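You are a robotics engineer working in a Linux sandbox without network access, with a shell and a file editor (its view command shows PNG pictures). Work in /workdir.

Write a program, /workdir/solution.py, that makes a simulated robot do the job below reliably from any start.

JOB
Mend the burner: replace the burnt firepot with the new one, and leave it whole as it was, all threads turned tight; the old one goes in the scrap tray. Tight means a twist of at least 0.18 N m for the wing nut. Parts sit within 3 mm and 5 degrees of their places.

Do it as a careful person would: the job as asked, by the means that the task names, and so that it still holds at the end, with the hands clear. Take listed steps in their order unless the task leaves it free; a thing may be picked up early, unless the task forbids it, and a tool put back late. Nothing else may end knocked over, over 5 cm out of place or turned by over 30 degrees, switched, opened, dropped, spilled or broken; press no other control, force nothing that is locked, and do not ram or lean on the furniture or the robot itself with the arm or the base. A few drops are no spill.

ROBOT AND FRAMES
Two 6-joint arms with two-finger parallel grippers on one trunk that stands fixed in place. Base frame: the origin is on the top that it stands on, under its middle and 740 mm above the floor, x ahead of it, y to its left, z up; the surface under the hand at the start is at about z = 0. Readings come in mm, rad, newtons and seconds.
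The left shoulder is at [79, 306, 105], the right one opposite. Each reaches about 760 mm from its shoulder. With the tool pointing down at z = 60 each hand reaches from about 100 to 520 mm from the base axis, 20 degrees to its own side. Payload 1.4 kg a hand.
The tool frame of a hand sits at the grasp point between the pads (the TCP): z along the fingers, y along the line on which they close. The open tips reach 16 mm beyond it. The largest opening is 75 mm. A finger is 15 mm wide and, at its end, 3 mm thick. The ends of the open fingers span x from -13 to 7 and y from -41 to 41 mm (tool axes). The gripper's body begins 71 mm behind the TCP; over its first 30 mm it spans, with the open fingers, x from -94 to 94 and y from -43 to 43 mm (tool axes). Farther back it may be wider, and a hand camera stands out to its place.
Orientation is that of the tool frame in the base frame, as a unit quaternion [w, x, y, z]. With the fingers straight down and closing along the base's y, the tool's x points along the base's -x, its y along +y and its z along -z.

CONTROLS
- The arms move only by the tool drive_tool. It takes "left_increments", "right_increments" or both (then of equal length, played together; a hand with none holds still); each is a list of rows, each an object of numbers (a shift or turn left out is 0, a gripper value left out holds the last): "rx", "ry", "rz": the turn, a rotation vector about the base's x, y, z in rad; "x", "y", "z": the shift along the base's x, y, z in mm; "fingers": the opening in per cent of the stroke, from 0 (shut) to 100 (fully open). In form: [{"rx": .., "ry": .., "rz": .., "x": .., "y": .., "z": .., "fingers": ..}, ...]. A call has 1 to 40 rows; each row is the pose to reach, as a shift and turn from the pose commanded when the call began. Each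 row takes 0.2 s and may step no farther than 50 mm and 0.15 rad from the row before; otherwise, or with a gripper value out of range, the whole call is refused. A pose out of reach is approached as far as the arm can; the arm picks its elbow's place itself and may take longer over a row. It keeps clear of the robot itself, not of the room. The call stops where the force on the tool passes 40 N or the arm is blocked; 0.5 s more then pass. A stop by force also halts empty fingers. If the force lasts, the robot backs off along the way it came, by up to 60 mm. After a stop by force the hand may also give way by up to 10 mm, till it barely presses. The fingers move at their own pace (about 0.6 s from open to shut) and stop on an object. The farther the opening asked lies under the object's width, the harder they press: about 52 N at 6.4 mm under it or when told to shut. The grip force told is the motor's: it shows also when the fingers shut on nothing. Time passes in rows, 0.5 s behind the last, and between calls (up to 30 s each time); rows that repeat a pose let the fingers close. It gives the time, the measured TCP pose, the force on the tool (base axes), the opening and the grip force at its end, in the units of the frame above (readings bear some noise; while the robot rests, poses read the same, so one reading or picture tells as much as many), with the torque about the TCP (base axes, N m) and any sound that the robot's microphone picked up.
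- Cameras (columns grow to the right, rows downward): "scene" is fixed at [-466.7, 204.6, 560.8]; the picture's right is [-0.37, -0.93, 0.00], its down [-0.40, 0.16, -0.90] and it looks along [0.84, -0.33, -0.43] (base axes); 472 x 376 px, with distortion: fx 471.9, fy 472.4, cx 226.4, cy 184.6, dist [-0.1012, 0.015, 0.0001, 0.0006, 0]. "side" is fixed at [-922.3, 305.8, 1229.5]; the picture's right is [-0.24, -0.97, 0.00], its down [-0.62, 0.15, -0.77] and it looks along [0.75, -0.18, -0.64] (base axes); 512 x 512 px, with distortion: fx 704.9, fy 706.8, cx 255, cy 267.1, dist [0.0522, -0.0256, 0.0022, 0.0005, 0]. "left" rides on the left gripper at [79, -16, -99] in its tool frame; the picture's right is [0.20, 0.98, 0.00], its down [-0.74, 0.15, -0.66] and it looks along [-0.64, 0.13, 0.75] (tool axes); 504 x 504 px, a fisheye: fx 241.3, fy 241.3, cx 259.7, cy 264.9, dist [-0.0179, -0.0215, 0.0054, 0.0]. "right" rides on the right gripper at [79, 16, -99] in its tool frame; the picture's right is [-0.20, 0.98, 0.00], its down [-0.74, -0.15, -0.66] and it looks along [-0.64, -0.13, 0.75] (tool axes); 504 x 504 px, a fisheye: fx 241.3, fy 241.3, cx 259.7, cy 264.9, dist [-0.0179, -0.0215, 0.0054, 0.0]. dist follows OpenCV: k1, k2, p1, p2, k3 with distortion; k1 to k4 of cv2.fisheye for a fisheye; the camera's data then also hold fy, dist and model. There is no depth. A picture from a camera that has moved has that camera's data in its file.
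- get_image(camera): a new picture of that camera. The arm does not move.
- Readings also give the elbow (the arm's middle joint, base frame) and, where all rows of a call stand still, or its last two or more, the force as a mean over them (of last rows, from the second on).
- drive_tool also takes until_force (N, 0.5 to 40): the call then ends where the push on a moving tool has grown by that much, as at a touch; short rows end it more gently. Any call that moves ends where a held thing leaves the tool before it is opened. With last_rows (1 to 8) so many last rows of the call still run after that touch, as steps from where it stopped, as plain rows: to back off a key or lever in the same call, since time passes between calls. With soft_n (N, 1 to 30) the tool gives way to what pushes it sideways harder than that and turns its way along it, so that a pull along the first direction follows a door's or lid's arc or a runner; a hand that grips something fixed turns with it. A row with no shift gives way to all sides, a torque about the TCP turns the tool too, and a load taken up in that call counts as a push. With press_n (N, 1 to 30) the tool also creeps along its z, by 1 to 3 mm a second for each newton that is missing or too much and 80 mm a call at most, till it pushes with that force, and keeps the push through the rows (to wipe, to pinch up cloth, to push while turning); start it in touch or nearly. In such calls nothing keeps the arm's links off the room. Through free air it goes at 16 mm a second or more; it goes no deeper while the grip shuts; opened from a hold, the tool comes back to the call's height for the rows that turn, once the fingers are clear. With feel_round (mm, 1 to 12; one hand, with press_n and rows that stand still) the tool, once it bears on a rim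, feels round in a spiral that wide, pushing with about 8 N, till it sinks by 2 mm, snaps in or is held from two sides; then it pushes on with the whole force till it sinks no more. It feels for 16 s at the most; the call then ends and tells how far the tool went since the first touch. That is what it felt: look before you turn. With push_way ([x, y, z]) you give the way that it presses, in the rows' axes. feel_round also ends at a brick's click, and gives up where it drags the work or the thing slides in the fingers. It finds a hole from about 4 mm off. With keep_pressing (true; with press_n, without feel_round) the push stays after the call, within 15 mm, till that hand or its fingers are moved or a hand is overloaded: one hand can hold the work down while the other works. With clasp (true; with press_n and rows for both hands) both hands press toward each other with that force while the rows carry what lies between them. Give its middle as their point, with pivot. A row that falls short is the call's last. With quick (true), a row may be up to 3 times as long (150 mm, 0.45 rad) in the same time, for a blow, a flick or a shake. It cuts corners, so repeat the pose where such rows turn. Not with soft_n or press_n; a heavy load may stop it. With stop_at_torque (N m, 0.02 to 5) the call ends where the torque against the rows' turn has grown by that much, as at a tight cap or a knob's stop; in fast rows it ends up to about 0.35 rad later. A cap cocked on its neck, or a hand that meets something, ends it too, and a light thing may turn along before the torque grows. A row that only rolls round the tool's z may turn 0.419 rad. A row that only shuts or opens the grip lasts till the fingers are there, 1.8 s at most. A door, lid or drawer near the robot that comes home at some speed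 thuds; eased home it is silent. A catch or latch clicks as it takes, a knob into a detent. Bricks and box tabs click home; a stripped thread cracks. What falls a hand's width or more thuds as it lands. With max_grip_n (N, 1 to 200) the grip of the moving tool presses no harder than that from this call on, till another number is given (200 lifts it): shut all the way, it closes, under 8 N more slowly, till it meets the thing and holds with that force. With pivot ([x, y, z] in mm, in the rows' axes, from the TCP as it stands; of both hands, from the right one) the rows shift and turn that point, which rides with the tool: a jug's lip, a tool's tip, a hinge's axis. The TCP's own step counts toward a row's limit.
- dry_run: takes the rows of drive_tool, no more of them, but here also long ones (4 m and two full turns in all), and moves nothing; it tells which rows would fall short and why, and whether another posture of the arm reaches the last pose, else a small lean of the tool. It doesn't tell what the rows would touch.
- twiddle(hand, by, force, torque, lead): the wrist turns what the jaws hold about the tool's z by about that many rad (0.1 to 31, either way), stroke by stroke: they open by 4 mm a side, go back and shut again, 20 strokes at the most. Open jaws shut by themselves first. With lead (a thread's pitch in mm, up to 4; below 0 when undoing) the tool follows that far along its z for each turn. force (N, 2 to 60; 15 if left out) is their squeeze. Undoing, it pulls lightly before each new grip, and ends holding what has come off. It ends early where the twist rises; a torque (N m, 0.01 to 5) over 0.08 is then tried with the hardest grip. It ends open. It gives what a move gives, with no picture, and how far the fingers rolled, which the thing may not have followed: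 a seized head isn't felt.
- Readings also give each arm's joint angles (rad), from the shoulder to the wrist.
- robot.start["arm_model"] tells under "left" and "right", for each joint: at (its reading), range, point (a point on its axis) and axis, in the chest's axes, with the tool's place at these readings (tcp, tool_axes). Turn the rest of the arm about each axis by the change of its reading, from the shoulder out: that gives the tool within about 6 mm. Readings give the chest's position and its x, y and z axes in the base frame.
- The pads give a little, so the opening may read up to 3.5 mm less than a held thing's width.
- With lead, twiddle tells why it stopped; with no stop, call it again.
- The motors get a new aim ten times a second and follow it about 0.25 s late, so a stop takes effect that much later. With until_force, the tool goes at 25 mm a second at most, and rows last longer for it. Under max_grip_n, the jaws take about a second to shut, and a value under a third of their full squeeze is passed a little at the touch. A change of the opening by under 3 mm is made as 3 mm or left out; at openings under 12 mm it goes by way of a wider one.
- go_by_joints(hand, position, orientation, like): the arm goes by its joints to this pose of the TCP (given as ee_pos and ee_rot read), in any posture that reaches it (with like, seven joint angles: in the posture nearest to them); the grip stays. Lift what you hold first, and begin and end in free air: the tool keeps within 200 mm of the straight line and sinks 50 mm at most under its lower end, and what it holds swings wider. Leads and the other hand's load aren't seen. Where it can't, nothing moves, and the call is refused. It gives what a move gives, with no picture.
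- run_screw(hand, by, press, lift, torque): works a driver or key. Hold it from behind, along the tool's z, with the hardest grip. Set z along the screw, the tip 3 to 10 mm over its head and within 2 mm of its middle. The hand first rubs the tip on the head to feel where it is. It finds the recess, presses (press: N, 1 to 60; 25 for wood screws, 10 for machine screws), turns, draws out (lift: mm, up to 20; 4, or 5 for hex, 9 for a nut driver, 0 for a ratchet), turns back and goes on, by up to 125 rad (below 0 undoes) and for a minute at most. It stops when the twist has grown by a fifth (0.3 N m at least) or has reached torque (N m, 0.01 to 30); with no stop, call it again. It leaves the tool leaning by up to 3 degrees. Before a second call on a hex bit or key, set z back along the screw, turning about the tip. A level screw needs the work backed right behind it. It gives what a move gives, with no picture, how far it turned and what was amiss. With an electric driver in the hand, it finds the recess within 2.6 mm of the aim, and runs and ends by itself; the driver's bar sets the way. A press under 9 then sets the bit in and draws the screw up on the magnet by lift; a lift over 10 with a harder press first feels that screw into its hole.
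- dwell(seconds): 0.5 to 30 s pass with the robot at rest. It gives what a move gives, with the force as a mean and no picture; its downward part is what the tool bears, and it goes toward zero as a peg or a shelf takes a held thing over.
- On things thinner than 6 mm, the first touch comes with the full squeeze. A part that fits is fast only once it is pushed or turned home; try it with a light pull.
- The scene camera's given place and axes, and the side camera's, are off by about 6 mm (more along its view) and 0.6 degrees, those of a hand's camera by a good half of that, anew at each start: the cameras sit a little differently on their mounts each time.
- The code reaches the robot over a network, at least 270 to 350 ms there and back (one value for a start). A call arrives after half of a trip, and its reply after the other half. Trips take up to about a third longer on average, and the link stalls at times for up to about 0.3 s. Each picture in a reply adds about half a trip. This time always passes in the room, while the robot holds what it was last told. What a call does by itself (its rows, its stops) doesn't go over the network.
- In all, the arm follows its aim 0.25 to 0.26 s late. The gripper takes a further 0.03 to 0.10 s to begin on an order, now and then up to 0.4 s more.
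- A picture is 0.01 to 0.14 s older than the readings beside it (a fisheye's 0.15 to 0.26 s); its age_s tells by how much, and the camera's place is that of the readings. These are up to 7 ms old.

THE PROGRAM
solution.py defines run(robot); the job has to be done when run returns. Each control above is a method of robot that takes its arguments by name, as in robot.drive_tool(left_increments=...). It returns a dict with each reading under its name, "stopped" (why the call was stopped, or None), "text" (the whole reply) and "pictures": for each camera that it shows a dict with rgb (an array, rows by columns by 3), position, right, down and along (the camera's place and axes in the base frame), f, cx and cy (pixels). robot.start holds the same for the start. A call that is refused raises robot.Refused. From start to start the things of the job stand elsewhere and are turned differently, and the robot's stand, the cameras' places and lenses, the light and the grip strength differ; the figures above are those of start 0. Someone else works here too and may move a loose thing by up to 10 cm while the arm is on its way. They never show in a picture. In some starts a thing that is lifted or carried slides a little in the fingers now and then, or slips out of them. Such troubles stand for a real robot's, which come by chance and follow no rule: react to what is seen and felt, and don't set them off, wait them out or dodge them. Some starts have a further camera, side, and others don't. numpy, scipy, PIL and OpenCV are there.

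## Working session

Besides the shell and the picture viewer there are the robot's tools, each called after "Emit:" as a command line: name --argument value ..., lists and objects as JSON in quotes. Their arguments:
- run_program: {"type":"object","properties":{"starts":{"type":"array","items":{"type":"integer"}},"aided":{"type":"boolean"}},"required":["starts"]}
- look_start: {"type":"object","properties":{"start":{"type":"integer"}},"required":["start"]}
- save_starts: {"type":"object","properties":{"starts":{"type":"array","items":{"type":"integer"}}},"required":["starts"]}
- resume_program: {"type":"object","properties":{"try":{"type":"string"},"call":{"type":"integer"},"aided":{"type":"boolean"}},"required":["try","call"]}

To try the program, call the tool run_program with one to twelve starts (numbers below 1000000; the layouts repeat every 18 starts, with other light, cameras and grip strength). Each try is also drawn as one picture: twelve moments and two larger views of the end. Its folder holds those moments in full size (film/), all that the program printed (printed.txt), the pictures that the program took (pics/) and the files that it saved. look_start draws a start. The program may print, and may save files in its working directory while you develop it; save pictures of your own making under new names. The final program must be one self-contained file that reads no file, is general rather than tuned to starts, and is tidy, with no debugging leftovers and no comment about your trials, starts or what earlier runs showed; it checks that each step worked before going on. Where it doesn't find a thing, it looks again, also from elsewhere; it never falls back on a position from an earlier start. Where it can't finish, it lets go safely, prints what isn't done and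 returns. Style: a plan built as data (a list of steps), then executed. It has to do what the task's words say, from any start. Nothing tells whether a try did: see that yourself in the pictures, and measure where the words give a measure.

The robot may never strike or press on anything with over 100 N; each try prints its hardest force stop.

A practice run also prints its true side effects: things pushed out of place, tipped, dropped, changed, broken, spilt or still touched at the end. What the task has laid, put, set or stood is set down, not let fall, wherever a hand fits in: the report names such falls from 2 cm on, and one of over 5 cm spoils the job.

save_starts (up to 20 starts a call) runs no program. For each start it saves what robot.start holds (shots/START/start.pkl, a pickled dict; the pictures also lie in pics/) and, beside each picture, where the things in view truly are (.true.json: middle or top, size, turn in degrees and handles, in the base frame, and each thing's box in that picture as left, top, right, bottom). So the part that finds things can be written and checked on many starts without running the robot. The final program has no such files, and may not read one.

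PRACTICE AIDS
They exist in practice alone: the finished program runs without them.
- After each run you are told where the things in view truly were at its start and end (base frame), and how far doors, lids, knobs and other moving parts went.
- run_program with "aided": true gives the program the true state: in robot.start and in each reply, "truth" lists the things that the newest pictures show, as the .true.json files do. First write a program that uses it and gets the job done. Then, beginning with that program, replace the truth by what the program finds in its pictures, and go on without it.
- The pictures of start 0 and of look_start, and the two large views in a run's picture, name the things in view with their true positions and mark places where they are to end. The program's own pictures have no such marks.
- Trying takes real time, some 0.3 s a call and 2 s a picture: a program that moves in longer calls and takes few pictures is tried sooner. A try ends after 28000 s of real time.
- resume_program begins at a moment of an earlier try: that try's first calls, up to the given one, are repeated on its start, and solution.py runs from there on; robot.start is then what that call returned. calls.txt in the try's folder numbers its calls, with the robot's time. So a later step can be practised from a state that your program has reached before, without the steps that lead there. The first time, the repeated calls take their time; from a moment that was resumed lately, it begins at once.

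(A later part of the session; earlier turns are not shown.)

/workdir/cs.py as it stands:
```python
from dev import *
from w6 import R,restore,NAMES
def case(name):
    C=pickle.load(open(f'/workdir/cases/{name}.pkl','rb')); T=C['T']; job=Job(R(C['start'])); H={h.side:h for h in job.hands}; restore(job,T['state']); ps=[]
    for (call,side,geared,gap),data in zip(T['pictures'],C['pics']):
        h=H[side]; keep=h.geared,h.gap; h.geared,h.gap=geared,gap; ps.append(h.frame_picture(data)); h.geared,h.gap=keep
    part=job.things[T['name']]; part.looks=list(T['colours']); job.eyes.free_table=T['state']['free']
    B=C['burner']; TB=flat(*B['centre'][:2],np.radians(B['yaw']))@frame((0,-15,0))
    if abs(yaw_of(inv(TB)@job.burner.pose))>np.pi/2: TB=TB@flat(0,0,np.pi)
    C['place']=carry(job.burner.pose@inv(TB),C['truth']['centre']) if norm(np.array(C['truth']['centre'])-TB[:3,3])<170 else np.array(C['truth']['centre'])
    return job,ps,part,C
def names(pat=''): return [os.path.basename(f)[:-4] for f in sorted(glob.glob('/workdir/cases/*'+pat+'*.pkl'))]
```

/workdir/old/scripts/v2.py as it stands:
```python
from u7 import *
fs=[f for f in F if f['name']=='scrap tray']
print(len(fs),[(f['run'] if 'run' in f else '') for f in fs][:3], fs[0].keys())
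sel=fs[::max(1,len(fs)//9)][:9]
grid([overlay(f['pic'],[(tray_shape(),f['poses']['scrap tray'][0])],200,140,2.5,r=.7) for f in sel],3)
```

```bash
cd /workdir; sed -n 361,700p src/h_*.py; cat src/i_*.py src/rec.py src/z_dev.py
```

```text
        pose = frame(thing.pose[:3, 3], spin(yaw_of(thing.pose @ inv(place))) @ place[:3, :3])
        thing.set(support, inv(support.pose) @ pose if support else pose, *spread)
        hand.rise(thing.rise + 10, 12)

    def set_down(self, thing, place, support=None):
        """Leave a held thing at place() on the table or in the tray, by touch."""
        def goal():
            return place() @ inv(thing.local)

        hand = self.busy = thing.holder
        if support:
            self.come_to(hand, goal, support, 55)
            self.aim(hand, lambda: raised(goal(), 28), support, 1.5)
        else:
            self.room.travel(hand, hand.solve(hand.leaning(raised(goal(), 50)))[0])
            self.watch(hand)
        hand.reach(raised(goal(), 14), 2)
        height = hand.lower(goal(), np.arange(4, -21, -4))
        if abs(height) > 13 or not hand.holds(thing):
            raise Trouble("the %s didn't come to stand" % thing.name)
        self.leave(thing, place(), support, ((2, 2, 1.5), (0.3, 0.3, 4)))
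        if not self.watch(hand, support, thing):
            thing.lose()
        hand.rise(25)

    def park(self, thing, onward=None):
        """Leave a held thing on the free table, lying as it did, where it can be taken in one of the onward ways."""
        spot = self.free_spot(thing, thing.lie.tilt, onward)
        if spot is None:
            raise Trouble("there is no free spot for the " + thing.name)
        self.set_down(thing, lambda: spot)

    def take(self, thing, ways):
        """Pick a thing up in one of these ways; where none suits the place it lies at, move it instead."""
        pinches = [Way(cost + 12, hand, grasp) for cost, grasp in thing.pinches() for hand in self.hands]
        direct = self.best_pick(thing, ways, thing.pose, thing.holder)
        easy = self.best_pick(thing, self.ways(thing, thing.lie) + sorted(pinches, key=first), thing.pose, thing.holder)
        if not easy.hand:
            thing.lose()
            raise Trouble("no hand reaches the " + thing.name)
        if direct.cost < easy.cost + ways[0].cost + 7:
            self.pick(thing, direct)
        else:
            self.pick(thing, easy)
            self.park(thing, ways)
            if not easy.grasp.hold.leans:
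                thing.lose()

    def tip(self, thing):
        """Let a held thing go at the tilt from which it rolls on toward standing."""
        spot = self.free_spot(thing, thing.lie.release)
        if spot is None:
            self.park(thing, self.ways_to_tip(thing))
        else:
            self.set_down(thing, lambda: spot)
            thing.lose()

    def stand_up(self, thing):
        """See to it that a part which may have fallen is found, and the right way up."""
        for _ in range(16):
            if not thing.known:
                self.search(thing)
            elif thing.standing:
                return
            elif thing.held:
                self.tip(thing)
            else:
                self.take(thing, self.ways_to_tip(thing))
        raise Trouble("the %s won't stand" % thing.name)

    def fetch(self, thing, seat):
        """Get a thing into a hand that can bring it to the seat; gives the pose or the strokes that go with the grasp."""
        for _ in range(5):
            self.stand_up(thing)
            if not thing.held:
                self.take(thing, self.ways_to(thing, seat))
            if thing.held:
                effort, way = self.way_in(thing.holder, thing, thing.grasp, seat)
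                if effort < np.inf:
                    return way
                self.park(thing, self.ways_to(thing, seat))
        raise Trouble("I can't get a good hold of the " + thing.name)

    def lay_aside(self, thing, seat):
        """Stand a thing on the table, clear of the burner, where it can be taken for the seat."""
        for _ in range(4):
            self.stand_up(thing)
            points = carry(thing.pose, thing.points)
            if not thing.held:
                if thing.pose[2, 3] < 8 and min(other.distance(points).min() for other in self.room.obstacles([thing])) > 25:
                    return
                self.take(thing, self.ways_to(thing, seat))
            if thing.held:
                self.park(thing, self.ways_to(thing, seat))
        raise Trouble("the %s doesn't come to lie clear" % thing.name)

    def lies_in(self, thing, tray):
        """Whether a thing lies level on the tray's floor; one that is lost is searched for first."""
        if not thing.known:
            self.search(thing)
        pose = inv(tray.pose) @ thing.pose
        level = tilt_of(pose @ inv(thing.resting(thing.lie.tilt))) < 0.1 and carry(pose, thing.corners)[:, 2].min() < 14
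        return level and not thing.held and (np.abs(carry(pose, thing.middle)[:2]) < 32).all()

    def discard(self, thing, seat):
        """Stand a thing in the tray."""
        if not self.lies_in(thing, seat.support):
            pose = self.fetch(thing, seat)
            self.set_down(thing, lambda: seat.support.pose @ pose, seat.support)
            if not self.lies_in(thing, seat.support):
                raise Trouble("the %s doesn't stand well in the %s" % (thing.name, seat.support.name))

    def off_seat(self, thing, seat):
        return inv(seat.support.pose @ flat(seat.x, 0, 0, seat.z)) @ thing.pose

    def seated(self, thing, seat):
        off = self.off_seat(thing, seat)
        return norm(off[:2, 3]) < 3 and abs(off[2, 3]) < 3.5 and tilt_of(off) < np.radians(3.5)

    def fit_in(self, thing, seat):
        """Put the pot into its pocket, or the bar over its studs."""
        def goal(shift=(0, 0), height=0.0):
            return seat.support.pose @ pose @ frame((*shift, height)) @ inv(thing.local)

        pose = self.fetch(thing, seat)
        hand = thing.holder
        self.come_to(hand, goal, seat.support, seat.entry + 50)
        self.aim(hand, lambda: goal(height=seat.entry + 16), seat.support, 1.5, looks=1)
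        for shift in PECKS:
            self.aim(hand, lambda: goal(shift, seat.entry + 4), seat.support, 0.7, looks=4)
            hand.lower(goal(shift), np.r_[np.arange(seat.entry - 5, 0, -7), -2, -6])
            thing.loosen((1, 0, 1), (0, 3, 0))
            self.watch(hand, seat.support)
            if self.seated(thing, seat):
                break
            hand.go(hand.line(raised(hand.tool, goal(height=seat.entry + 6)[2, 3] - hand.tool[2, 3]), 6), free=False)
        else:
            raise Trouble("the %s won't go in" % thing.name)
        self.leave(thing, seat.support.pose @ pose, seat.support, ((1, 1, 2), (1, 2, 1)))
        if not self.watch(hand, seat.support, thing) or not self.seated(thing, seat):
            thing.lose()
            raise Trouble("the %s doesn't sit in its place" % thing.name)
        thing.set(seat.support, flat(*thing.local[:2, 3], yaw_of(thing.local), seat.z))
        hand.rise(25)

    # -- the nuts

    def set_nut(self, nut, seat, yaw, height):
        nut.set(seat.support, flat(seat.x, 0, yaw, np.clip(height, seat.z, THREAD_START)))
        nut.lie, nut.width = nut.lies[0], nut.lies[0].hold.width

    def on_stud(self, nut, seat):
        """Whether a nut is on this stud; one that is lost is searched for first."""
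        if not nut.known:
            self.search(nut)
            off = self.off_seat(nut, seat)
            if norm(off[:2, 3]) < 7 and tilt_of(off) < 0.3 and off[2, 3] > -6:
                self.set_nut(nut, seat, yaw_of(off), seat.z + off[2, 3])
        return nut.holder is seat.support

    def come_to_nut(self, nut, seat, twist):
        """Bring open fingers round a nut on its stud, twisted so against its wings; gives the strokes and their yaw."""
        height = nut.local[2, 3]
        _, hand, grasp = self.ways_to(nut, seat)[0]
        strokes = self.way_in(hand, nut, grasp, seat)[1]
        self.come_to(hand, lambda: strokes.pose(strokes.low + np.pi / 2, height), seat.support, 65, STROKE_OPENING)
        grasp = next((way.grasp for way in self.ways_to(nut, seat) if way.hand is hand), grasp)
        strokes = self.way_in(hand, nut, grasp, seat)[1] or strokes
        for end in (strokes.high, strokes.low):
            self.come_to(hand, lambda: strokes.pose(end, height), seat.support, 45)
        nut.loosen((0.3, 0.3, 1.0), (0, 0, 50))
        self.check(hand, nut)
        self.set_nut(nut, seat, yaw_of(nut.local), nut.local[2, 3])
        height = nut.local[2, 3]
        yaw = strokes.low + (yaw_of(nut.local) + twist - strokes.low) % np.pi
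        self.come_to(hand, lambda: strokes.pose(yaw, height), seat.support, 35)
        self.aim(hand, lambda: strokes.pose(yaw, height + 14), seat.support, 1.5, looks=1)
        return strokes, yaw

    def stroke(self, strokes, nut, yaws, step, limit):
        """Shut the fingers on a nut and turn it from one yaw to the other; tells whether that met this torque."""
        hand, height = strokes.hand, nut.local[2, 3]
        hand.reach(strokes.pose(yaws[0], height), 1.4, 10, tries=2, free=False)
        end = max(height + PITCH * (yaws[1] - yaws[0]) / (2 * np.pi), strokes.seat.z)
        stopped = hand.drive(strokes.sweep(yaws, (height, end), step), 0, free=False, wait=1, quick=True, stop_at_torque=limit)
        if stopped and not hand.holds(nut):
            hand.grip(0)
        if not hand.holds(nut):
            raise Trouble("the fingers missed the " + nut.name)
        self.set_nut(nut, strokes.seat, yaws[1] + TWIST * np.sign(yaws[0] - yaws[1]), end)
        return bool(stopped)

    def lifts_off(self, strokes, nut, yaw):
        """Lift a gripped nut off its stud, if a light pull moves it."""
        hand = strokes.hand
        if not strokes.comes_up(yaw, nut.local[2, 3]):
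            return False
        self.taken(hand, nut, flat(0, 0, TWIST) @ strokes.grasp)
        hand.rise(12, 5, free=False)
        self.watch(hand, strokes.seat.support)
        hand.rise(20)
        return True

    def unscrew(self, nut, seat):
        """Turn a nut off its stud by half turns, and lift it."""
        strokes, yaw = self.come_to_nut(nut, seat, TWIST)
        hand = strokes.hand
        if nut.local[2, 3] > THREAD_START - 2.5:
            # At the end of the stud it may lie loose, or be caught askew: then it is first turned in.
            hand.reach(strokes.pose(yaw, nut.local[2, 3]), 1.4, 10, tries=2, free=False)
            hand.grip(0)
            if hand.holds(nut) and self.lifts_off(strokes, nut, yaw):
                return
            self.stroke(strokes, nut, (yaw, strokes.low), 0.2, 0.3)
            strokes.swing((strokes.low, strokes.high), nut.local[2, 3])
            self.stroke(strokes, nut, (strokes.high, strokes.low), 0.2, 0.3)
            yaw = strokes.low
        for count in range(20):
            height = nut.local[2, 3]
            if count % 3 == 1:
                self.aim(hand, lambda: strokes.pose(yaw, height), seat.support, 1.3, looks=1, free=False)
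            near_end = height > THREAD_START - 2
            if self.stroke(strokes, nut, (yaw, strokes.high), 0.1 if count < 2 else 0.3, 0.45 if near_end else 5):
                raise Trouble("the %s is jammed" % nut.name)
            if near_end and self.lifts_off(strokes, nut, strokes.high):
                return
            yaw = strokes.low
            strokes.swing((strokes.high, yaw), nut.local[2, 3])
        raise Trouble("the %s doesn't come off" % nut.name)

    def take_off(self, nut, seat):
        """Unscrew a nut and stand it on the table."""
        if self.on_stud(nut, seat):
            self.unscrew(nut, seat)
        self.lay_aside(nut, seat)

    def start_thread(self, nut, seat):
        """Set a nut on its stud and give it half a turn, till it holds against a pull; gives the strokes."""
        def goal(shift=(0, 0), height=STUD_TOP):
            strokes.take(frame((*shift, 0)) @ inv(nut.local))
            return strokes.pose(strokes.high, height)

        strokes = self.fetch(nut, seat)
        hand, ends, pressed = strokes.hand, (strokes.high, strokes.low), THREAD_START - 4.5
        self.come_to(hand, goal, seat.support, 35)
        for shift in PECKS:
            self.aim(hand, lambda: goal(height=STUD_TOP + 9), seat.support, 1.3, looks=1)
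            self.aim(hand, lambda: goal(shift, STUD_TOP + 2.8), seat.support, 0.6, looks=4)
            hand.go(hand.line(goal(shift, pressed), 3), free=False)
            goal()
            hand.go(strokes.sweep(ends, (pressed, pressed), 0.14), free=False)
            if not hand.holds(nut):
                raise Trouble("the %s has left the fingers" % nut.name)
            if not strokes.comes_up(strokes.low, THREAD_START - 1):
                hand.load = None
                self.set_nut(nut, seat, strokes.low + TWIST, THREAD_START - PITCH / 2)
                return strokes
            hand.go(strokes.sweep(ends[::-1], (STUD_TOP + 9,) * 2, 0.14))
            nut.loosen((1, 0, 1), (0, 3, 0))
        self.recover()
        self.park(nut, self.ways_to(nut, seat))
        raise Trouble("the %s doesn't take the thread" % nut.name)

    def screw_on(self, nut, seat):
        """Run a nut down its stud by half turns, and turn it tight."""
        if self.on_stud(nut, seat) and nut.local[2, 3] > THREAD_START - 1.5:
            self.unscrew(nut, seat)
        if nut.holder is seat.support:
            strokes, yaw = self.come_to_nut(nut, seat, -TWIST)
        else:
            strokes = self.start_thread(nut, seat)
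            strokes.swing((strokes.low, strokes.high), nut.local[2, 3])
            yaw = strokes.high
        hand, friction = strokes.hand, [0.08]
        for count in range(20):
            height = nut.local[2, 3]
            if count % 3 == 0:
                self.aim(hand, lambda: strokes.pose(yaw, height), seat.support, 1.3, looks=1, free=False)
            step, limit = (0.3, 0.3) if height > seat.z + 1.7 else (0.085, 0.17)
            if not self.stroke(strokes, nut, (yaw, strokes.low), step, limit):
                friction.append(hand.torque[2])
            elif self.tighten(strokes, nut, np.median(friction) + TIGHT):
                break
            yaw = strokes.high
            strokes.swing((strokes.low, yaw), nut.local[2, 3])
        else:
            raise Trouble("the %s doesn't get tight" % nut.name)
        hand.let_go(STROKE_OPENING)
        hand.rise(30, 10)
        nut.loosen((0.3, 0.3, 2.5), (0, 0, 20))
        if not self.watch(hand, seat.support, nut) or not self.seated(nut, seat):
            raise Trouble("the %s isn't down on the bar" % nut.name)
        hand.rise(25)

    def tighten(self, strokes, nut, enough):
        """Turn on by small steps till the twist reads enough; False where the stroke ends first."""
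        hand, height = strokes.hand, nut.local[2, 3]
        off = yaw_of(inv(strokes.seat.support.pose) @ hand.tool @ inv(strokes.grasp)) - strokes.low
        twists = [hand.torque[2]]
        for yaw in np.arange(strokes.low + wrap(off - np.pi / 2) + np.pi / 2, strokes.low, -0.045)[1:]:
            hand.drive([hand.posture(strokes.pose(yaw, height))], free=False)
            twists.append(hand.torque[2])
            if np.mean(twists[-2:]) > enough or twists[-1] > enough + 0.12:
                self.set_nut(nut, strokes.seat, yaw + TWIST, height)
                return True
        return False

    # -- when something goes wrong

    def recover(self):
        """Bring the busy hand into free air, with its load if it still has it."""
        hand = self.busy
        if hand is None:
            return
        if hand.load:
            hand.grip(0)
            if not hand.holds(hand.load):
                hand.load.lose()
                hand.load = None
        if not hand.load:
            hand.let_go(min(max(hand.gap + 20, STROKE_OPENING), STROKE))
        if self.room.clearance(hand, hand.angles)[0] < 25:
            hand.rise(45, 10, free=False)

    def give_up(self):
        """Stand down what a hand still holds, and lift the hands."""
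        for hand in self.hands:
            if hand.load:
                self.park(hand.load)
        self.rest()
# ---------------------------------------------------------------- the plan

Step = namedtuple("Step", "action thing seat words")

PLAN = [
    Step(Job.wake, None, None, "lift the hands"),
    Step(Job.survey, None, None, "find the things"),
    Step(Job.take_off, "first nut", "first stud", "unscrew the first wing nut and lay it aside"),
    Step(Job.take_off, "second nut", "second stud", "unscrew the second wing nut and lay it aside"),
    Step(Job.lay_aside, "bar", "pillars", "lay the baffle bar aside"),
    Step(Job.discard, "old pot", "tray", "put the burnt firepot in the scrap tray"),
    Step(Job.fit_in, "new pot", "pocket", "set the new firepot in the burner"),
    Step(Job.fit_in, "bar", "pillars", "put the baffle bar back"),
    Step(Job.screw_on, "first nut", "first stud", "screw the first wing nut on, tight"),
    Step(Job.screw_on, "second nut", "second stud", "screw the second wing nut on, tight"),
    Step(Job.rest, None, None, "take the hands clear"),
]
TRIES = 10


def attempt(robot, action, *arguments):
    """Do something; tells whether it went well, and prints why if it didn't."""
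    try:
        action(*arguments)
        return True
    except (Trouble, robot.Refused, np.linalg.LinAlgError) as trouble:
        print("Trouble:", str(trouble)[:110])
        return False


def run(robot):
    job = Job(robot)
    for number, step in enumerate(PLAN):
        arguments = (job.things[step.thing], job.seats[step.seat]) if step.thing else ()
        for _ in range(TRIES):
            if attempt(robot, step.action, job, *arguments):
                break
            attempt(robot, job.recover)
        else:
            attempt(robot, job.give_up)
            print("Not done:", "; ".join(left.words for left in PLAN[number:]))
            return
    print("The burner is mended.")
import pickle as _pk, time as _tm
class Recorder:
    """Development only: keeps every call and reply; can first play back an earlier log."""
    def __init__(self, robot, replay=None):
        self.robot=robot; self.Refused=robot.Refused if robot else ValueError; self.old=[]
        if replay:
            self.old=_pk.load(open(replay[0],'rb'))[:replay[1]+1]
        self.start=self.old[0][2] if replay else robot.start
        self.log=[('start',{},self.start)]
    def __getattr__(self,name):
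        def call(**k):
            i=len(self.log)
            if i<len(self.old):
                assert self.old[i][0]==name,(i,name,self.old[i][0])
                self.log.append(self.old[i]); return self.old[i][2]
            if self.robot is None: raise SystemExit('end of log')
            r=getattr(self.robot,name)(**k); self.log.append((name,k,r)); return r
        return call
    @property
    def live(self): return len(self.log)>=len(self.old)
    def save(self):
        if self.robot is not None: _pk.dump(self.log,open('log.pkl','wb'))
# ---- development only
import traceback as _tb
class Dev:
    out=None; rec=None; job=None; depth=0; hook=None
    names={'burner':'burner base','old pot':'burnt firepot','new pot':'new firepot','bar':'baffle bar','first nut':'wing nut','second nut':'wing nut','tray':'scrap tray','leaflet':'leaflet'}
def _f(v,n=1): return '['+' '.join('%.*f'%(n,x) for x in np.ravel(v))+']'
def _p(P): return _f(np.r_[P[:3,3],np.degrees([yaw_of(P),tilt_of(P)])])
def note(*a):
    L=Dev.rec.log; t=next((r['t'] for _,_,r in reversed(L) if 't' in r),0)
    print(len(L)-1,round(t),' '*Dev.depth+str(a[0]),*a[1:],file=Dev.out,flush=True)
def _truth(thing):
    r=Dev.rec.log[-1][2]; c=[t for t in r.get('truth',[]) if t['name']==Dev.names.get(thing.name) and 'centre' in t]
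    if not c: return ''
    P=thing.pose; mid=thing.place
    t=min(c,key=lambda t:norm(t['centre']-mid)); T=flat(*t['centre'][:2],np.radians(t['yaw']),t['centre'][2])@frame((0,-15*(thing.name=='burner'),0))
    return 'err '+_f(np.r_[mid-T[:3,3],np.degrees(wrap(yaw_of(P)-yaw_of(T),np.pi))],0)+' tilt%s'%t['tilt']
def _short(a):
    return a.name if isinstance(a,Thing) else a.side if isinstance(a,Hand) else '' if isinstance(a,(np.ndarray,Seat,list,Strokes,Way)) or callable(a) else '%.2f'%a if isinstance(a,float) else str(a)[:12]
def _trace(cls,name,after=None):
    old=getattr(cls,name)
    def new(self,*a,**k):
        if not after: note(name,*filter(None,map(_short,a)))
        Dev.depth+=1; t0=_tm.process_time()
        try: r=old(self,*a,**k)
        except Exception as e:
            if not getattr(e,'noted',0): note('!!',repr(e)[:200]); e.noted=1
            raise
        finally: Dev.depth-=1
        if after: note(name,after(self,r,*a,**k),'cpu%.1f'%(_tm.process_time()-t0) if _tm.process_time()-t0>1.5 else '')
        return r
    new.__name__=name; setattr(cls,name,new); return new
_fits=[]
def _keep(name):
    old=getattr(Eyes,name)
    def new(self,p,t): f=old(self,p,t); _fits.append((name,f)); return f
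    setattr(Eyes,name,new)
_keep('expected'); _keep('elsewhere')
_see=Eyes.see
def _see2(self,p,t):
    del _fits[:]; before=self.view(p,t)[0]; t0=_tm.process_time(); r=_see(self,p,t); after=self.view(p,t)[0]; d=apart(before,after)
    note('see',t.name,'OK' if r else 'NO',*['%s%.2f/%.0f/c%.0f%s'%(n[:2],f.share,f.count,f.cost,'/%.2f'%f.colour if n[1]=='l' else '') for n,f in _fits],'d',_f(np.r_[d[:3],np.degrees(d[3:])]),
         'loc' if t.holder else 'at',_p(t.local) if not isinstance(t.holder,Hand) else _f(np.r_[t.local[:3,3],np.degrees(turn_of(t.local@frame(axes=DOWN)))]),_truth(t),'cpu%.1f'%(_tm.process_time()-t0) if _tm.process_time()-t0>1.5 else '')
    if Dev.hook: Dev.hook(self,p,t,list(_fits),before)
    return r
Eyes.see=_see2
for _n in 'wake survey search look_for come_to aim pick set_down park take tip fetch lay_aside discard fit_in come_to_nut take_off unscrew start_thread screw_on recover give_up rest'.split():
    _o=getattr(Job,_n); _w=_trace(Job,_n)
    PLAN[:]=[s._replace(action=_w) if s.action is _o else s for s in PLAN]
_trace(Job,'ways',lambda s,r,t,*a:' '.join('%s%.1f/%.0f'%(h.side[0],c,np.degrees(np.pi-tilt_of(g.pose))) for c,h,g in r[:3]))
_trace(Eyes,'track_down',lambda s,r,p,t,reach:'%s %s reach %d %s inb %s lie %s %s'%(t.name,r,reach,_p(t.pose),_f(carry(inv(Dev.job.burner.pose),t.place),0),t.lie.tilt,_truth(t)))
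_trace(Job,'free_spot',lambda s,r,*a:None if r is None else _p(r))
_trace(Job,'tighten',lambda s,r,st,n,e:'%s enough %.2f read %.2f'%(r,e,st.hand.torque[2]))
_trace(Job,'seated',lambda s,r,t,seat:'%s %s'%(r,_p(inv(flat(seat.x,0,0,seat.z))@inv(seat.support.pose)@t.pose)))
_trace(Job,'taken',lambda s,r,h,t,g:'%s gap %.1f lean %.0f'%(h.side,h.gap,np.degrees(np.pi-tilt_of(g))))
_trace(Job,'set_nut',lambda s,r,n,seat,y,h:'%.2f '%h+'gap %.1f tq %.2f F%s %s'%(s.busy.gap,s.busy.torque[2],_f(s.busy.force,0),_truth(n)) if s.busy else '')
_trace(Eyes,'discover',lambda s,r,p,t:'%s %s %s %s'%(t.name,r,_p(t.pose),_truth(t)))
_trace(Room,'way',lambda s,r,h,*a:'%s vias %d gap %.0f'%(h.side,len(r[0])-1,r[1]))
_trace(Hand,'find_mount',lambda s,r,*a:'%.2f'%r)
_trace(Hand,'reach',lambda s,r,P,*a,**k:'miss %.1f'%s.miss(P)+' '+_f(s.tool[:3,3]-P[:3,3])+' F'+_f(s.force,0))
_trace(Hand,'lower',lambda s,r,*a,**k:'%.1f'%r+' F'+_f(s.force,0))
_trace(Strokes,'comes_up',lambda s,r,y,h:'%s %.1f F%s'%(r,s.hand.tool[2,3]-s.pose(y,h)[2,3],_f(s.hand.force,0)))
_send=Hand.send
def _send2(self,*a,**k):
    r=_send(self,*a,**k)
    if r: note('STOP',self.side,str(r)[:90],'F',_f(self.force,0),'tq%.2f'%self.torque[2])
    return r
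Hand.send=_send2
_init=Job.__init__
def _init2(self,r): Dev.job=self; _init(self,r)
Job.__init__=_init2
# test drops, for practice runs only
import os as _os
Dev.pending=None; Dev.done=set()
def _arm():
    start=int(_os.getcwd().split('start')[-1]) if 'start' in _os.getcwd() else 0
    Dev.rng=np.random.default_rng(start); old=Job.taken
    def taken(self,hand,thing,grasp):
        old(self,hand,thing,grasp); Dev.pending=None
        if (thing.name,Dev.step<6) not in Dev.done:
            Dev.done.add((thing.name,Dev.step<6))
            if start>17 and Dev.rng.random()<DROPS.get((thing.name,Dev.step<6),0): Dev.pending=int(Dev.rng.choice([Dev.rng.integers(5,11),Dev.rng.integers(5,11),Dev.rng.integers(5,24)]))
    Job.taken=taken; send=Hand.send
    def send3(self,poses,opening=None,*a,**k):
        if Dev.pending is None or not self.load or opening is not None: return send(self,poses,opening,*a,**k)
        if len(poses)<Dev.pending: Dev.pending-=len(poses); return send(self,poses,opening,*a,**k)
        n,Dev.pending=Dev.pending,None; send(self,poses[:n],opening,*a,**k); t=self.load
        note('TESTDROP',t.name,_p(t.pose),'in burner',_p(inv(Dev.job.burner.pose)@t.pose))
        send(self,[self.command]*3,min(self.gap+6,75)); send(self,[self.command]*3,0); return 'test drop'
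    Hand.send=send3
    def stepper(i,a):
        def f(*x): Dev.step=i; return a(*x)
        return f
    PLAN[:]=[s._replace(action=stepper(i,s.action)) for i,s in enumerate(PLAN)]
if DROPS: _arm(); TRIES=6
_run=run
def run(robot):
    Dev.out=open('notes.txt','w'); Dev.rec=Recorder(robot,REPLAY); Dev.depth=0
    try: _run(Dev.rec)
    except Exception: note('CRASH',_tb.format_exc()); print('CRASH',_tb.format_exc()[-300:])
    finally: Dev.rec.save()
```

```bash
cd /workdir; ps aux | grep replay | head -3; cat runs/01[0-5]*/notes.txt | grep STOP | sed -E 's/^.*STOP (left|right) //; s/ F \[.*//; s/[0-9.]+/N/g' | sort | uniq -c | sort -rn | head -20; cat /tmp/v2.py; cat /tmp/ed1.py /tmp/ed2.py
```

```text
agent     9802  0.0  0.0   4320  2616 ?        S    17:58   0:00 grep replay
     24 stopped in row N (right hand): the torque grew by the amount asked; the commanded pose is 
     14 held back from a pose out of reach
     12 stopped in row N (left hand): the torque grew by the amount asked; the commanded pose is n
      7 stopped in row N (right hand): the torque grew by the amount asked; the commanded pose is
      5 stopped in row N (right hand): the held thing left the tool; the commanded pose is now the
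      5 stopped in row N (left hand): the torque grew by the amount asked; the commanded pose is 
      5 stopped in row N (left hand): the force on the tool passed its limit at N N (the readings
      3 stopped in row N (left hand): the held thing left the tool; the commanded pose is now the 
      3 stopped in row N (left hand): the force on the tool passed its limit at N N (the reading
      2 stopped in row N (right hand): the held thing left the tool; the commanded pose is now th
      2 stopped in row N (right hand): the force on the tool passed its limit at N N (the reading
      1 stopped in row N (left hand): the held thing left the tool; the commanded pose is now the
import sys
from cs import *
ims=[]
for n in sys.argv[1:]:
    job,ps,part,C=case(n); part.found=False
    for p in ps[:3]: job.eyes.belief.fade(p.hand.part[12:],0,JITTER); job.eyes.fix_view(p,job.burner)
    a=[];b=[]
    for p in ps[:3]:
        s=job.eyes.strange(p,part); l=likeness(p,part)
        a.append(cv2.resize(p.rgb[:,:,::-1],(330,330),interpolation=cv2.INTER_AREA)); b.append(cv2.resize((255*np.dstack([l*0,l,s])).astype(np.uint8),(330,330),interpolation=cv2.INTER_AREA))
    ims+=[x for ab in zip(a,b) for x in ab]
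grid(ims,6)
import re
def sub(f,a,b,n=1):
    p='/workdir/src/'+f; s=open(p).read(); assert s.count(a)>=1,(f,a); assert n!=1 or s.count(a)==1,(f,a,s.count(a)); open(p,'w').write(s.replace(a,b))
if __name__=='__main__':
    sub('c_arm.py','''"""The angles for a tool pose, elbow up, and how far (rad) the elbow is from its full stretch."""''','''"""The angles for a tool pose, elbow up, and the room that is left to the arm's full stretch."""''')
    sub('c_arm.py','(upper + lower - 12 - span) / 100','(upper + lower - 5 - span) / 200')
    sub('c_arm.py','''    def room(self, angles):''','''    def rates(self, angles, point):
        """How a point of the tool's frame shifts, and how the tool turns, with each joint."""
        links = self.links(angles)
        axes = links[np.arange(6), :3, JOINT_AXES]
        return np.vstack([np.cross(axes, carry(links[6], point) - links[:6, :3, 3]).T, axes.T])

    def room(self, angles):''')
    sub('d_models.py','''    shape = Shape(4.0).solid(block(124, 94, 0, TRAY_FLOOR, 8), drawn=False)
    shape.loop(ring(130, 100, 10, 22))
    shape.loop(ring(124, 94, 7, 22))
''','''    shape = Shape(4.0).solid(block(124, 94, 0, TRAY_FLOOR, 8), drawn=False)
    shape.edges = Shape(4.0).solid(block(130, 100, 0, 20.5, 11), sharp=np.pi).edges
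    shape.loop(ring(126, 96, 10, 22))
''')
    sub('d_models.py','''    """A card that leans back over its foot and two ribs."""
    shape = Shape().solid(block(*LEAFLET_FOOT, 0, 2), drawn=False)
    shape.solid([[x, y + back, z]''','''    """A card that leans back on two ribs, over a flat foot."""
    shape = Shape().solid([[x, y + back, z]''')
    sub('e_hand.py','''FRICTION = np.array([0.0045, 0.0095, 0.0095, 0.005, 0.006, 0.007])''','''FRICTION = np.array([0.0045, 0.011, 0.009, 0.005, 0.006, 0.007])
SOFTNESS = np.array([0, 0.04, 0.054, 0.25, 0.25, 0.25]) / 1000
BIAS, DRIFT = np.full(6, 0.004), np.array([1.0] * 3 + [0.003] * 3)''')
    sub('e_hand.py','''a step that changes with the posture. The hand itself follows what sets
    the readings apart from the commands: each joint's friction, backlash and sag."""''','''a step that changes with the posture. The hand's own belief holds what sets
    the readings apart from the commands, friction aside: a bias for each joint, a drift of the commanded
    pose, and the sag under a load."""''')
    sub('e_hand.py','''        self.sag = np.zeros(6)
''','''        self.barred = []
        self.servo = Belief()
        self.bias, self.drift, heft = self.servo.add(BIAS), self.servo.add(DRIFT), self.servo.add([0.3])
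        self.servo.mean[heft] = 1.0
''')
    sub('e_hand.py','''        return angles, min(self.linkage.room(angles), stretch)
''','''        barred = [np.abs(angles - posture)[:4].max() - 0.25 for posture in self.barred]
        return angles, min(self.linkage.room(angles), stretch, *barred)
''')
    s=open('/workdir/src/e_hand.py').read(); a=s.index('    def aims(self'); b=s.index('    def line(self')
    s=s[:a]+'''    def sag_slope(self, angles):
        """How the readings' lag behind their aims depends on the hand's own belief, at this posture."""
        weight, middle = (self.load.weight, carry(self.load.local, self.load.middle)) if self.load else (0, UP)
        levers = self.linkage.rates(angles, middle)[2]
        return np.c_[np.eye(6), np.linalg.pinv(self.linkage.rates(angles, np.zeros(3))), -weight * SOFTNESS * levers]

    def sag(self, angles):
        return np.clip(self.sag_slope(angles) @ self.servo.mean, -0.08, 0.08)

    def aims(self, goals):
        """Joint aims that lead past these goals by the joints' friction, and the readings expected at the end."""
        last, lead = self.angles, self.linkage.solve(self.command)[0] + self.sag(self.angles) - self.angles
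        lead = np.clip(lead, -1.4 * FRICTION, 1.4 * FRICTION)
        aims, geared = [], self.geared
        for goal in goals:
            moving, way = np.abs(goal - geared) > 0.0012, np.sign(goal - geared)
            lead = np.where(moving, way * FRICTION, lead * 0.5)
            geared, last = np.where(moving, goal, geared), np.where(moving, goal + way * BACKLASH, last)
            aims.append(np.clip(last + lead - self.sag(last), self.linkage.low + 0.004, self.linkage.high - 0.004))
        return aims, last

    def send(self, poses, opening=None, quick=False, **options):
        """Command these poses, one to a row where the step allows it; tells why the call stopped, or None."""
        rows, last = [], self.command
        for pose in poses:
            step = apart(last, pose)
            count = int(max(norm(step[:3]) / 49, norm(step[3:]) / 0.147) / (3 if quick else 1)) + 1
            rows += [between(last, pose, (k + 1) / count) for k in range(count)]
            last = pose
        if opening is not None:
            self.opening = opening
        if quick:
            options["quick"] = True
        for start in range(0, len(rows), 40):
            increments = []
            for pose in rows[start:start + 40]:
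                step = np.r_[pose[:3, 3] - self.command[:3, 3], turn_of(pose[:3, :3] @ self.command[:3, :3].T)]
                increments.append(dict(zip(("x", "y", "z", "rx", "ry", "rz"), map(float, step))))
                if opening is not None:
                    increments[-1]["fingers"] = float(np.clip(100 * opening / STROKE, 0, 100))
            reply = self.robot.drive_tool(**{self.side + "_increments": increments}, **options)
            self.take(reply)
            self.command = pose
            if "robot's body" in reply["text"]:
                self.barred.append(self.linkage.solve(last)[0])
            if reply["stopped"] or "out of reach" in reply["text"]:
                self.servo.fade(self.drift, 0.0, 3 * DRIFT)
                sag = self.sag(self.angles) if self.load and self.holds(self.load) else np.zeros(6)
                self.command = self.linkage.tool(self.angles - sag + np.clip(sag, -FRICTION, FRICTION))
                return reply["stopped"] or "held back from a pose out of reach"
        return None

    def drive(self, goals, opening=None, free=True, wait=0, **options):
        """Lead the readings along joint goals; in free air, learn from where they end."""
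        before = self.angles
        moved = np.abs(goals[-1] - before) @ [1, 1, 1, 0.5, 0.5, 0.3]
        self.servo.fade(self.bias, np.exp(-3.7 * moved), BIAS)
        aims, expected = self.aims(goals)
        stopped = self.send([self.command] * wait + list(self.linkage.tool(np.array(aims))), opening, **options)
        if free and not stopped:
            noise = np.where(np.abs(expected - before) > 0.001, 0.002, 0.006)
            self.servo.learn(self.sag_slope(self.angles), np.clip(self.angles - expected, -0.02, 0.02), np.diag(noise ** 2))
        self.belief.fade(self.part[12:], np.exp(-np.sqrt(20 * moved)), JITTER)
        self.belief.loosen(self.part[:12], np.diag(0.001 * moved * ERRORS ** 2))
        return stopped

'''+s[b:]; open('/workdir/src/e_hand.py','w').write(s)
    sub('e_hand.py','''        if self.drive(goals, opening, **options):
            raise Trouble("the %s arm was %s" % (self.side, self.reply["stopped"]))''','''        stopped = self.drive(goals, opening, **options)
        if stopped:
            raise Trouble("the %s arm was %s" % (self.side, stopped))''')
    sub('e_hand.py','''        """Stop pushing, then open."""
        self.drive([self.geared] * 2, free=False)
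        self.grip(opening)
        self.load = None
''','''        """Neither push nor bear any more, then open."""
        self.load = None
        self.drive([self.geared] * 3, free=False)
        self.grip(opening)
''')
    sub('e_hand.py','abs(self.gap - thing.lie.hold.width) < 2.5','abs(self.gap - thing.width) < 2.5')
    sub('e_hand.py','''        self.reply = reply
''','')
import sys; sys.path.insert(0,'/tmp')
from ed1 import sub
def cut(f,a,b,new):
    p='/workdir/src/'+f; s=open(p).read(); i=s.index(a); j=s.index(b,i) if b else len(s); open(p,'w').write(s[:i]+new+s[j:])
if __name__=='__main__':
    F='f_room.py'
    sub(F,'Lie((95, 0), Hold((0, 19, 30)','Lie((81, 0), Hold((0, 19, 30)'); sub(F,'Lie((0, 95), POT_WALLS','Lie((0, 81), POT_WALLS'); sub(F,'Lie((88, 0), NUT_WINGS','Lie((90, 0), NUT_WINGS')
    sub(F,'''the opening that clears it; the tool's leans about that line, in degrees.''','''the opening that clears it; the tool's leans about that line, in degrees. A mere pinch has only gap and opening.''')
    cut(F,'    patch is the length','        self.part = belief','''    patch is the length, width and height of the top by which it is picked out from the table; top is the
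    height at which things can lie on it. A part also has its ways to lie, standing first, the rise by which
    the fingers clear it, and its weight beside a firepot's."""

    def __init__(self, name, shape, belief, patch=None, lies=(), rise=0.0, weight=0.0, top=0.0, red=False, margin=0.0):
        self.name, self.shape, self.belief, self.patch, self.lies = name, shape, belief, patch, lies
        self.rise, self.weight, self.top, self.red, self.margin = rise, weight, top, red, margin
''')
    sub(F,'''        self.lie = lies[0] if lies else None
''','''        self.lie, self.width = (lies[0], lies[0].hold.width) if lies else (None, None)
''')
    sub(F,'''    def load(self, offset):''','''    def pinches(self):
        """Grasps from above, each with a cost, that shut on whatever part of it lies between the fingers."""
        pose = self.pose
        for yaw, lean, shift in itertools.product(np.arange(12) * np.pi / 6, (0, -0.35, 0.35, -0.7, 0.7), (0, -0.55, 0.55)):
            tool = frame(carry(pose, self.middle + [shift * self.high[0], 0, 0]),
                         spin(yaw_of(pose) + yaw) @ turn([0, lean, 0]) @ DOWN)
            edges = carry(inv(tool) @ pose, self.shape.edges[:, :3])
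            edges = edges[np.abs(edges[:, 0]) < 9]
            low, high = edges.min(0), edges.max(0)
            width = high[1] - low[1]
            if width < STROKE - 10:
                tool = tool @ frame([0, low[1] + width / 2, min(high[2], low[2] + 25) - 16])
                tips = carry(tool, finger_balls(width)[:, :3])[:, 2].min()
                tool = raised(tool, max(carry(pose, self.corners)[:, 2].min() + 0.8 - tips, 0))
                yield (2 * abs(lean) + 5 * abs(shift) + 3 * abs(np.sin(2 * yaw)),
                       Grasp(inv(pose) @ tool, Hold(None, None, width, width + 10, None)))

    def load(self, offset):''')
    sub(F,'''        gap = min(wide.min(), close[arm].min())
        if gap < -8 or min(wide[fingers].min(), close[fingers].min()) < -1.5:
            return np.inf
        return 25 * max(0.1 - room, 0) + (max(22 - gap, 0) / 9) ** 2
''','''        gap, rub = min(wide.min(), close[arm].min()), -1.5 - min(wide[fingers].min(), close[fingers].min())
        if gap < -8 or rub > 3:
            return np.inf
        return 25 * max(0.1 - room, 0) + (max(22 - gap, 0) / 9) ** 2 + 5 * max(rub, 0)
''')
    sub(F,'''np.maximum(75 - heights, 0) / 30
''','''np.maximum(75 - heights, 0) / 30
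            risks += bool(hand.load) * np.maximum(heights - 130, 0) / 40
''')
    G='g_sight.py'
    sub(G,'HUES = (36, 32, 18)','LOOKS = (36, 32, 18, 8)')
    cut(G,'def colours(picture)','def colours_at','''def colours(picture):
    """For each pixel, how much it looks like the yellow table and like the red tray; and its look beside the table's.

    A look is a cell in the space of two hues, brightness and texture."""
    if not hasattr(picture, "classes"):
        r, g, b = np.moveaxis(np.log(cv2.GaussianBlur(picture.rgb.astype(np.float32), (0, 0), 0.9) + 6), -1, 0)
        warm, yellow = r - g, g - b
        likely = (warm > 0) & (warm < 0.4) & (yellow > 0.25) & (g > 4)
        w, y, lit = [np.median(v[likely]) for v in (warm, yellow, g)] if likely.sum() > 500 else (0.2, 0.5, 5.0)
        table = ramp(yellow, 0.5 * y, 0.7 * y) * ramp(abs(warm - w), 0.25, 0.15) * ramp(g - lit, -1.5, -1.1)
        texture = cv2.GaussianBlur(np.hypot(*np.gradient(g)), (0, 0), 1.5)
        looks = np.array([(warm - w + 0.8) / 0.06, (yellow - y + 1.2) / 0.08, (g - lit + 3.4) / 0.25,
                          np.log(texture / 0.008 + 1e-6) / 0.45])
        picture.classes = np.dstack([table, ramp(warm - w, 0.3, 0.45)]).astype(np.float32)
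        picture.looks = np.ravel_multi_index(looks.astype(int), LOOKS, "clip")
    return picture.classes, picture.looks


def likeness(picture, looks):
    """For each pixel, how much more its look goes with these looks than with the picture at large."""
    def spread(values):
        return ndimage.gaussian_filter(np.bincount(values, minlength=np.prod(LOOKS)).reshape(LOOKS) / len(values), 0.9)

    present = colours(picture)[1]
    own, usual = spread(looks), spread(present[picture.inside(np.dstack(np.indices(present.shape)[::-1]))])
    return (own / (own + 3 * usual + 3e-6)).astype(np.float32).ravel()[present]


''')
    cut(G,'    def track_down(',None,'''    def fix_view(self, picture, mark):
        """Correct a picture's camera by a mark, if that is in view, and keep it so."""
        if picture.inside(picture.pixels(carry(self.view(picture, mark)[0], mark.middle))):
            self.see(picture, mark)
        camera = picture.pose_at(self.belief.mean)
        picture.pose_at = lambda mean: camera
        return picture

    def at_rest(self, part, pose):
        """The lie nearest to a pose; the pose made level, unless the part leans on something; whether it could be so."""
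        lie, pose = max(((lie, pose @ flat(0, 0, yaw)) for lie in part.lies for yaw in (0, np.pi)),
                        key=lambda both: tilted(both[0].tilt)[2] @ both[1][2, :3])
        others, middle = [other for other in self.things if other.known and other is not part], carry(pose, part.middle)
        level = max(other.top * (np.abs(carry(inv(other.pose), middle)[:2]) < other.high[:2]).all() for other in others)
        rest = part.resting(lie.tilt)
        rest = flat(*middle[:2], yaw_of(pose @ inv(rest)), level) @ rest
        level = tilt_of(pose @ inv(rest)) < 0.1 + 3 / part.high[0] and abs(carry(rest, part.middle)[2] - middle[2]) < 11
        leaning = min(other.distance(carry(pose, part.corners)).min() for other in others) < 7
        return lie, pose if leaning and not level else rest, leaning or level

    def track_down(self, pictures, part, reach):
        """Find a part within reach of its last place, however it lies: by its looks, then by its edges."""
        def fits(pose):
            return [locate(picture, part.shape, [inv(camera) @ pose], doubt(4, 3, part.middle), screen, 8, 1)
                    for picture, camera, screen in zip(pictures, cameras, screens)]

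        part.found = False
        step = max(reach / 70, 2.0)
        corner = np.r_[part.place[:2] - reach, -12.0]
        cells = np.moveaxis(np.indices((int(2 * reach / step),) * 2 + (int(156 / step),)), 0, -1)
        cloud = self.evidence(pictures, part, corner + step * cells.reshape(-1, 3)).reshape(cells.shape[:3])
        kinds = poses_in_cloud(part, cloud, corner, step, self.random)
        best = max(kind[0][0] for kind in kinds)
        guesses = [pose for kind in kinds for score, pose in kind if score > min(best - 0.15, kind[0][0] - 0.06)]
        cameras = [picture.pose_at(self.belief.mean) for picture in pictures]
        screens = [self.scenery(picture, part)[1] for picture in pictures]
        poses = []
        for picture, camera, screen in zip(pictures, cameras, screens):
            near = [inv(camera) @ pose for pose in guesses]
            poses += [camera @ fit.pose for fit in likely_fits(picture, part.shape, near, doubt(5, 8, part.middle), screen, 8, 8)]
        pose, seen = max(((pose, fits(pose)) for pose in poses), default=(None, []),
                         key=lambda both: sum(fit.merit for fit in both[1]) * (1 if self.at_rest(part, both[0])[2] else 0.7))
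        seen = [(picture, fit) for picture, fit in zip(pictures, seen) if fit.share > 0.42]
        if best < 0 or not seen:
            return False
        part.set(None, pose, 15, 15)
        for picture, fit in seen:
            self.learn(picture, part, fit, 1.0)
        part.lie, pose, _ = self.at_rest(part, part.pose)
        part.set(None, pose, 3, 2.5)
        return True
''')
    sub(G,'''"""Different poses at which a thing best fills a cloud of evidence: lying flat, or askew. Each has its score."""''','''"""For each lie, level or askew, different poses at which a thing best fills a cloud of evidence, with their scores."""''')
    sub(G,'''        left = np.flatnonzero(2 * lies + askew == kind)
''','''        left = np.flatnonzero(2 * lies + askew == kind)
        found.append([])
''')
    sub(G,'found.append((scores[i], frame','found[-1].append((scores[i], frame')
    sub(G,'part.colours','part.looks',0); sub(G,'note_colours','note_looks',0); sub(F,'self.colours','self.looks')
    H='h_job.py'
    sub(H,'(180, 104, BASE_TOP)),','(180, 104, BASE_TOP), top=BASE_TOP),'); sub(H,'POT_LIES, 38)','POT_LIES, 38, 1.0)',0); sub(H,'BAR_LIES, 22)','BAR_LIES, 22, 0.7)'); sub(H,'(130, 100, 22), red=True','(130, 100, 22), top=TRAY_FLOOR, red=True')
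    sub(H,'pictures.append(self.busy.look())','pictures.append(self.eyes.fix_view(self.busy.look(), self.burner))')
    sub(H,'''tells whether they all show."""''','''tells whether the last one shows."""''')
    sub(H,'''        return all([self.eyes.see(picture, thing) for thing in things])''','''        return [self.eyes.see(picture, thing) for thing in things][-1:] == [True]''')
    cut(H,'        for cost, hand, grasp in ways:\n            if cost < best.cost','        return best\n\n    def free_spot','''        for cost, hand, wide in ways:
            narrow = Grasp(wide.pose, wide.hold._replace(opening=wide.hold.width + 9))
            for cost, grasp in ((cost, wide), (cost + 4, narrow)):
                if cost < best.cost:
                    best = min(best, Way(cost + self.effort(hand, thing, grasp, pose, support), hand, grasp), key=first)
''')
    sub(H,'''        hand.grip(0)
        if not hand.holds(thing):
            thing.lose()''','''        hand.grip(0)
        thing.width = hold.width if hold.leans else max(hand.gap, 4)
        if not hand.holds(thing):
            thing.lose()''')
    sub(H,'hand.let_go(thing.lie.hold.opening)','hand.let_go(np.clip(thing.width + 15, thing.lie.hold.opening, STROKE))')
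    cut(H,'    def take(self, thing','    def tip(','''    def take(self, thing, ways):
        """Pick a thing up in one of these ways; where none suits the place it lies at, move it instead."""
        pinches = [Way(cost + 12, hand, grasp) for cost, grasp in thing.pinches() for hand in self.hands]
        direct = self.best_pick(thing, ways, thing.pose, thing.holder)
        easy = self.best_pick(thing, self.ways(thing, thing.lie) + sorted(pinches, key=first), thing.pose, thing.holder)
        if not easy.hand:
            thing.lose()
            raise Trouble("no hand reaches the " + thing.name)
        if direct.cost < easy.cost + ways[0].cost + 7:
            self.pick(thing, direct)
        else:
            self.pick(thing, easy)
            self.park(thing, ways)
            if not easy.grasp.hold.leans:
                thing.lose()

''')
    cut(H,'    def discard(','    def off_seat','''    def lies_in(self, thing, tray):
        """Whether a thing lies level on the tray's floor; one that is lost is searched for first."""
        if not thing.known:
            self.search(thing)
        pose = inv(tray.pose) @ thing.pose
        level = tilt_of(pose @ inv(thing.resting(thing.lie.tilt))) < 0.1 and carry(pose, thing.corners)[:, 2].min() < 14
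        return level and not thing.held and (np.abs(carry(pose, thing.middle)[:2]) < 32).all()

    def discard(self, thing, seat):
        """Stand a thing in the tray."""
        if not self.lies_in(thing, seat.support):
            pose = self.fetch(thing, seat)
            self.set_down(thing, lambda: seat.support.pose @ pose, seat.support)
            if not self.lies_in(thing, seat.support):
                raise Trouble("the %s doesn't stand well in the %s" % (thing.name, seat.support.name))

''')
    sub(H,'''        nut.set(seat.support, flat(seat.x, 0, yaw, np.clip(height, seat.z, THREAD_START)))
''','''        nut.set(seat.support, flat(seat.x, 0, yaw, np.clip(height, seat.z, THREAD_START)))
        nut.lie, nut.width = nut.lies[0], nut.lies[0].hold.width
''')
    cut(H,'    def unscrew(','    def start_thread','''    def stroke(self, strokes, nut, yaws, step, limit):
        """Shut the fingers on a nut and turn it from one yaw to the other; tells whether that met this torque."""
        hand, height = strokes.hand, nut.local[2, 3]
        hand.reach(strokes.pose(yaws[0], height), 1.4, 10, tries=2, free=False)
        end = max(height + PITCH * (yaws[1] - yaws[0]) / (2 * np.pi), strokes.seat.z)
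        stopped = hand.drive(strokes.sweep(yaws, (height, end), step), 0, free=False, wait=1, quick=True, stop_at_torque=limit)
        if not hand.holds(nut):
            raise Trouble("the fingers missed the " + nut.name)
        self.set_nut(nut, strokes.seat, yaws[1] + TWIST * np.sign(yaws[0] - yaws[1]), end)
        return bool(stopped)

    def lifts_off(self, strokes, nut, yaw):
        """Lift a gripped nut off its stud, if a light pull moves it."""
        hand = strokes.hand
        if not strokes.comes_up(yaw, nut.local[2, 3]):
            return False
        self.taken(hand, nut, flat(0, 0, TWIST) @ strokes.grasp)
        hand.rise(12, 5, free=False)
        self.watch(hand, strokes.seat.support)
        hand.rise(20)
        return True

    def unscrew(self, nut, seat):
        """Turn a nut off its stud by half turns, and lift it."""
        strokes, yaw = self.come_to_nut(nut, seat, TWIST)
        hand = strokes.hand
        if nut.local[2, 3] > THREAD_START - 2.5:
            # At the end of the stud it may lie loose, or be caught askew: then it is first turned in.
            hand.reach(strokes.pose(yaw, nut.local[2, 3]), 1.4, 10, tries=2, free=False)
            hand.grip(0)
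            if hand.holds(nut) and self.lifts_off(strokes, nut, yaw):
                return
            self.stroke(strokes, nut, (yaw, strokes.low), 0.2, 0.3)
            strokes.swing((strokes.low, strokes.high), nut.local[2, 3])
            self.stroke(strokes, nut, (strokes.high, strokes.low), 0.2, 0.3)
            yaw = strokes.low
        for count in range(20):
            height = nut.local[2, 3]
            if count % 3 == 1:
                self.aim(hand, lambda: strokes.pose(yaw, height), seat.support, 1.3, looks=1, free=False)
            near_end = height > THREAD_START - 2
            if self.stroke(strokes, nut, (yaw, strokes.high), 0.1 if count < 2 else 0.3, 0.45 if near_end else 1.0):
                raise Trouble("the %s is jammed" % nut.name)
            if near_end and self.lifts_off(strokes, nut, strokes.high):
                return
            yaw = strokes.low
            strokes.swing((strokes.high, yaw), nut.local[2, 3])
        raise Trouble("the %s doesn't come off" % nut.name)

    def take_off(self, nut, seat):
        """Unscrew a nut and stand it on the table."""
        if self.on_stud(nut, seat):
            self.unscrew(nut, seat)
        self.lay_aside(nut, seat)

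''')
    cut(H,'''            hand.reach(strokes.pose(yaw, height), 1.4, 10, tries=2, free=False)
            sunk =''','''            elif self.tighten''','''            step, limit = (0.3, 0.3) if height > seat.z + 1.7 else (0.085, 0.17)
            if not self.stroke(strokes, nut, (yaw, strokes.low), step, limit):
                friction.append(hand.torque[2])
''')
    sub(H,'strokes.swing((strokes.low, yaw), sunk)','strokes.swing((strokes.low, yaw), nut.local[2, 3])')
    cut('i_plan.py','    Step(Job.unscrew, "first','    Step(Job.lay_aside, "bar"','''    Step(Job.take_off, "first nut", "first stud", "unscrew the first wing nut and lay it aside"),
    Step(Job.take_off, "second nut", "second stud", "unscrew the second wing nut and lay it aside"),
''')
    Z='z_dev.py'
    sub(Z,"; self.reply=dict(self.reply,stopped='test drop')",''); sub(Z,'Dev.step<8','Dev.step<6',0); sub(Z,'come_to_nut unscrew','come_to_nut take_off unscrew')
```

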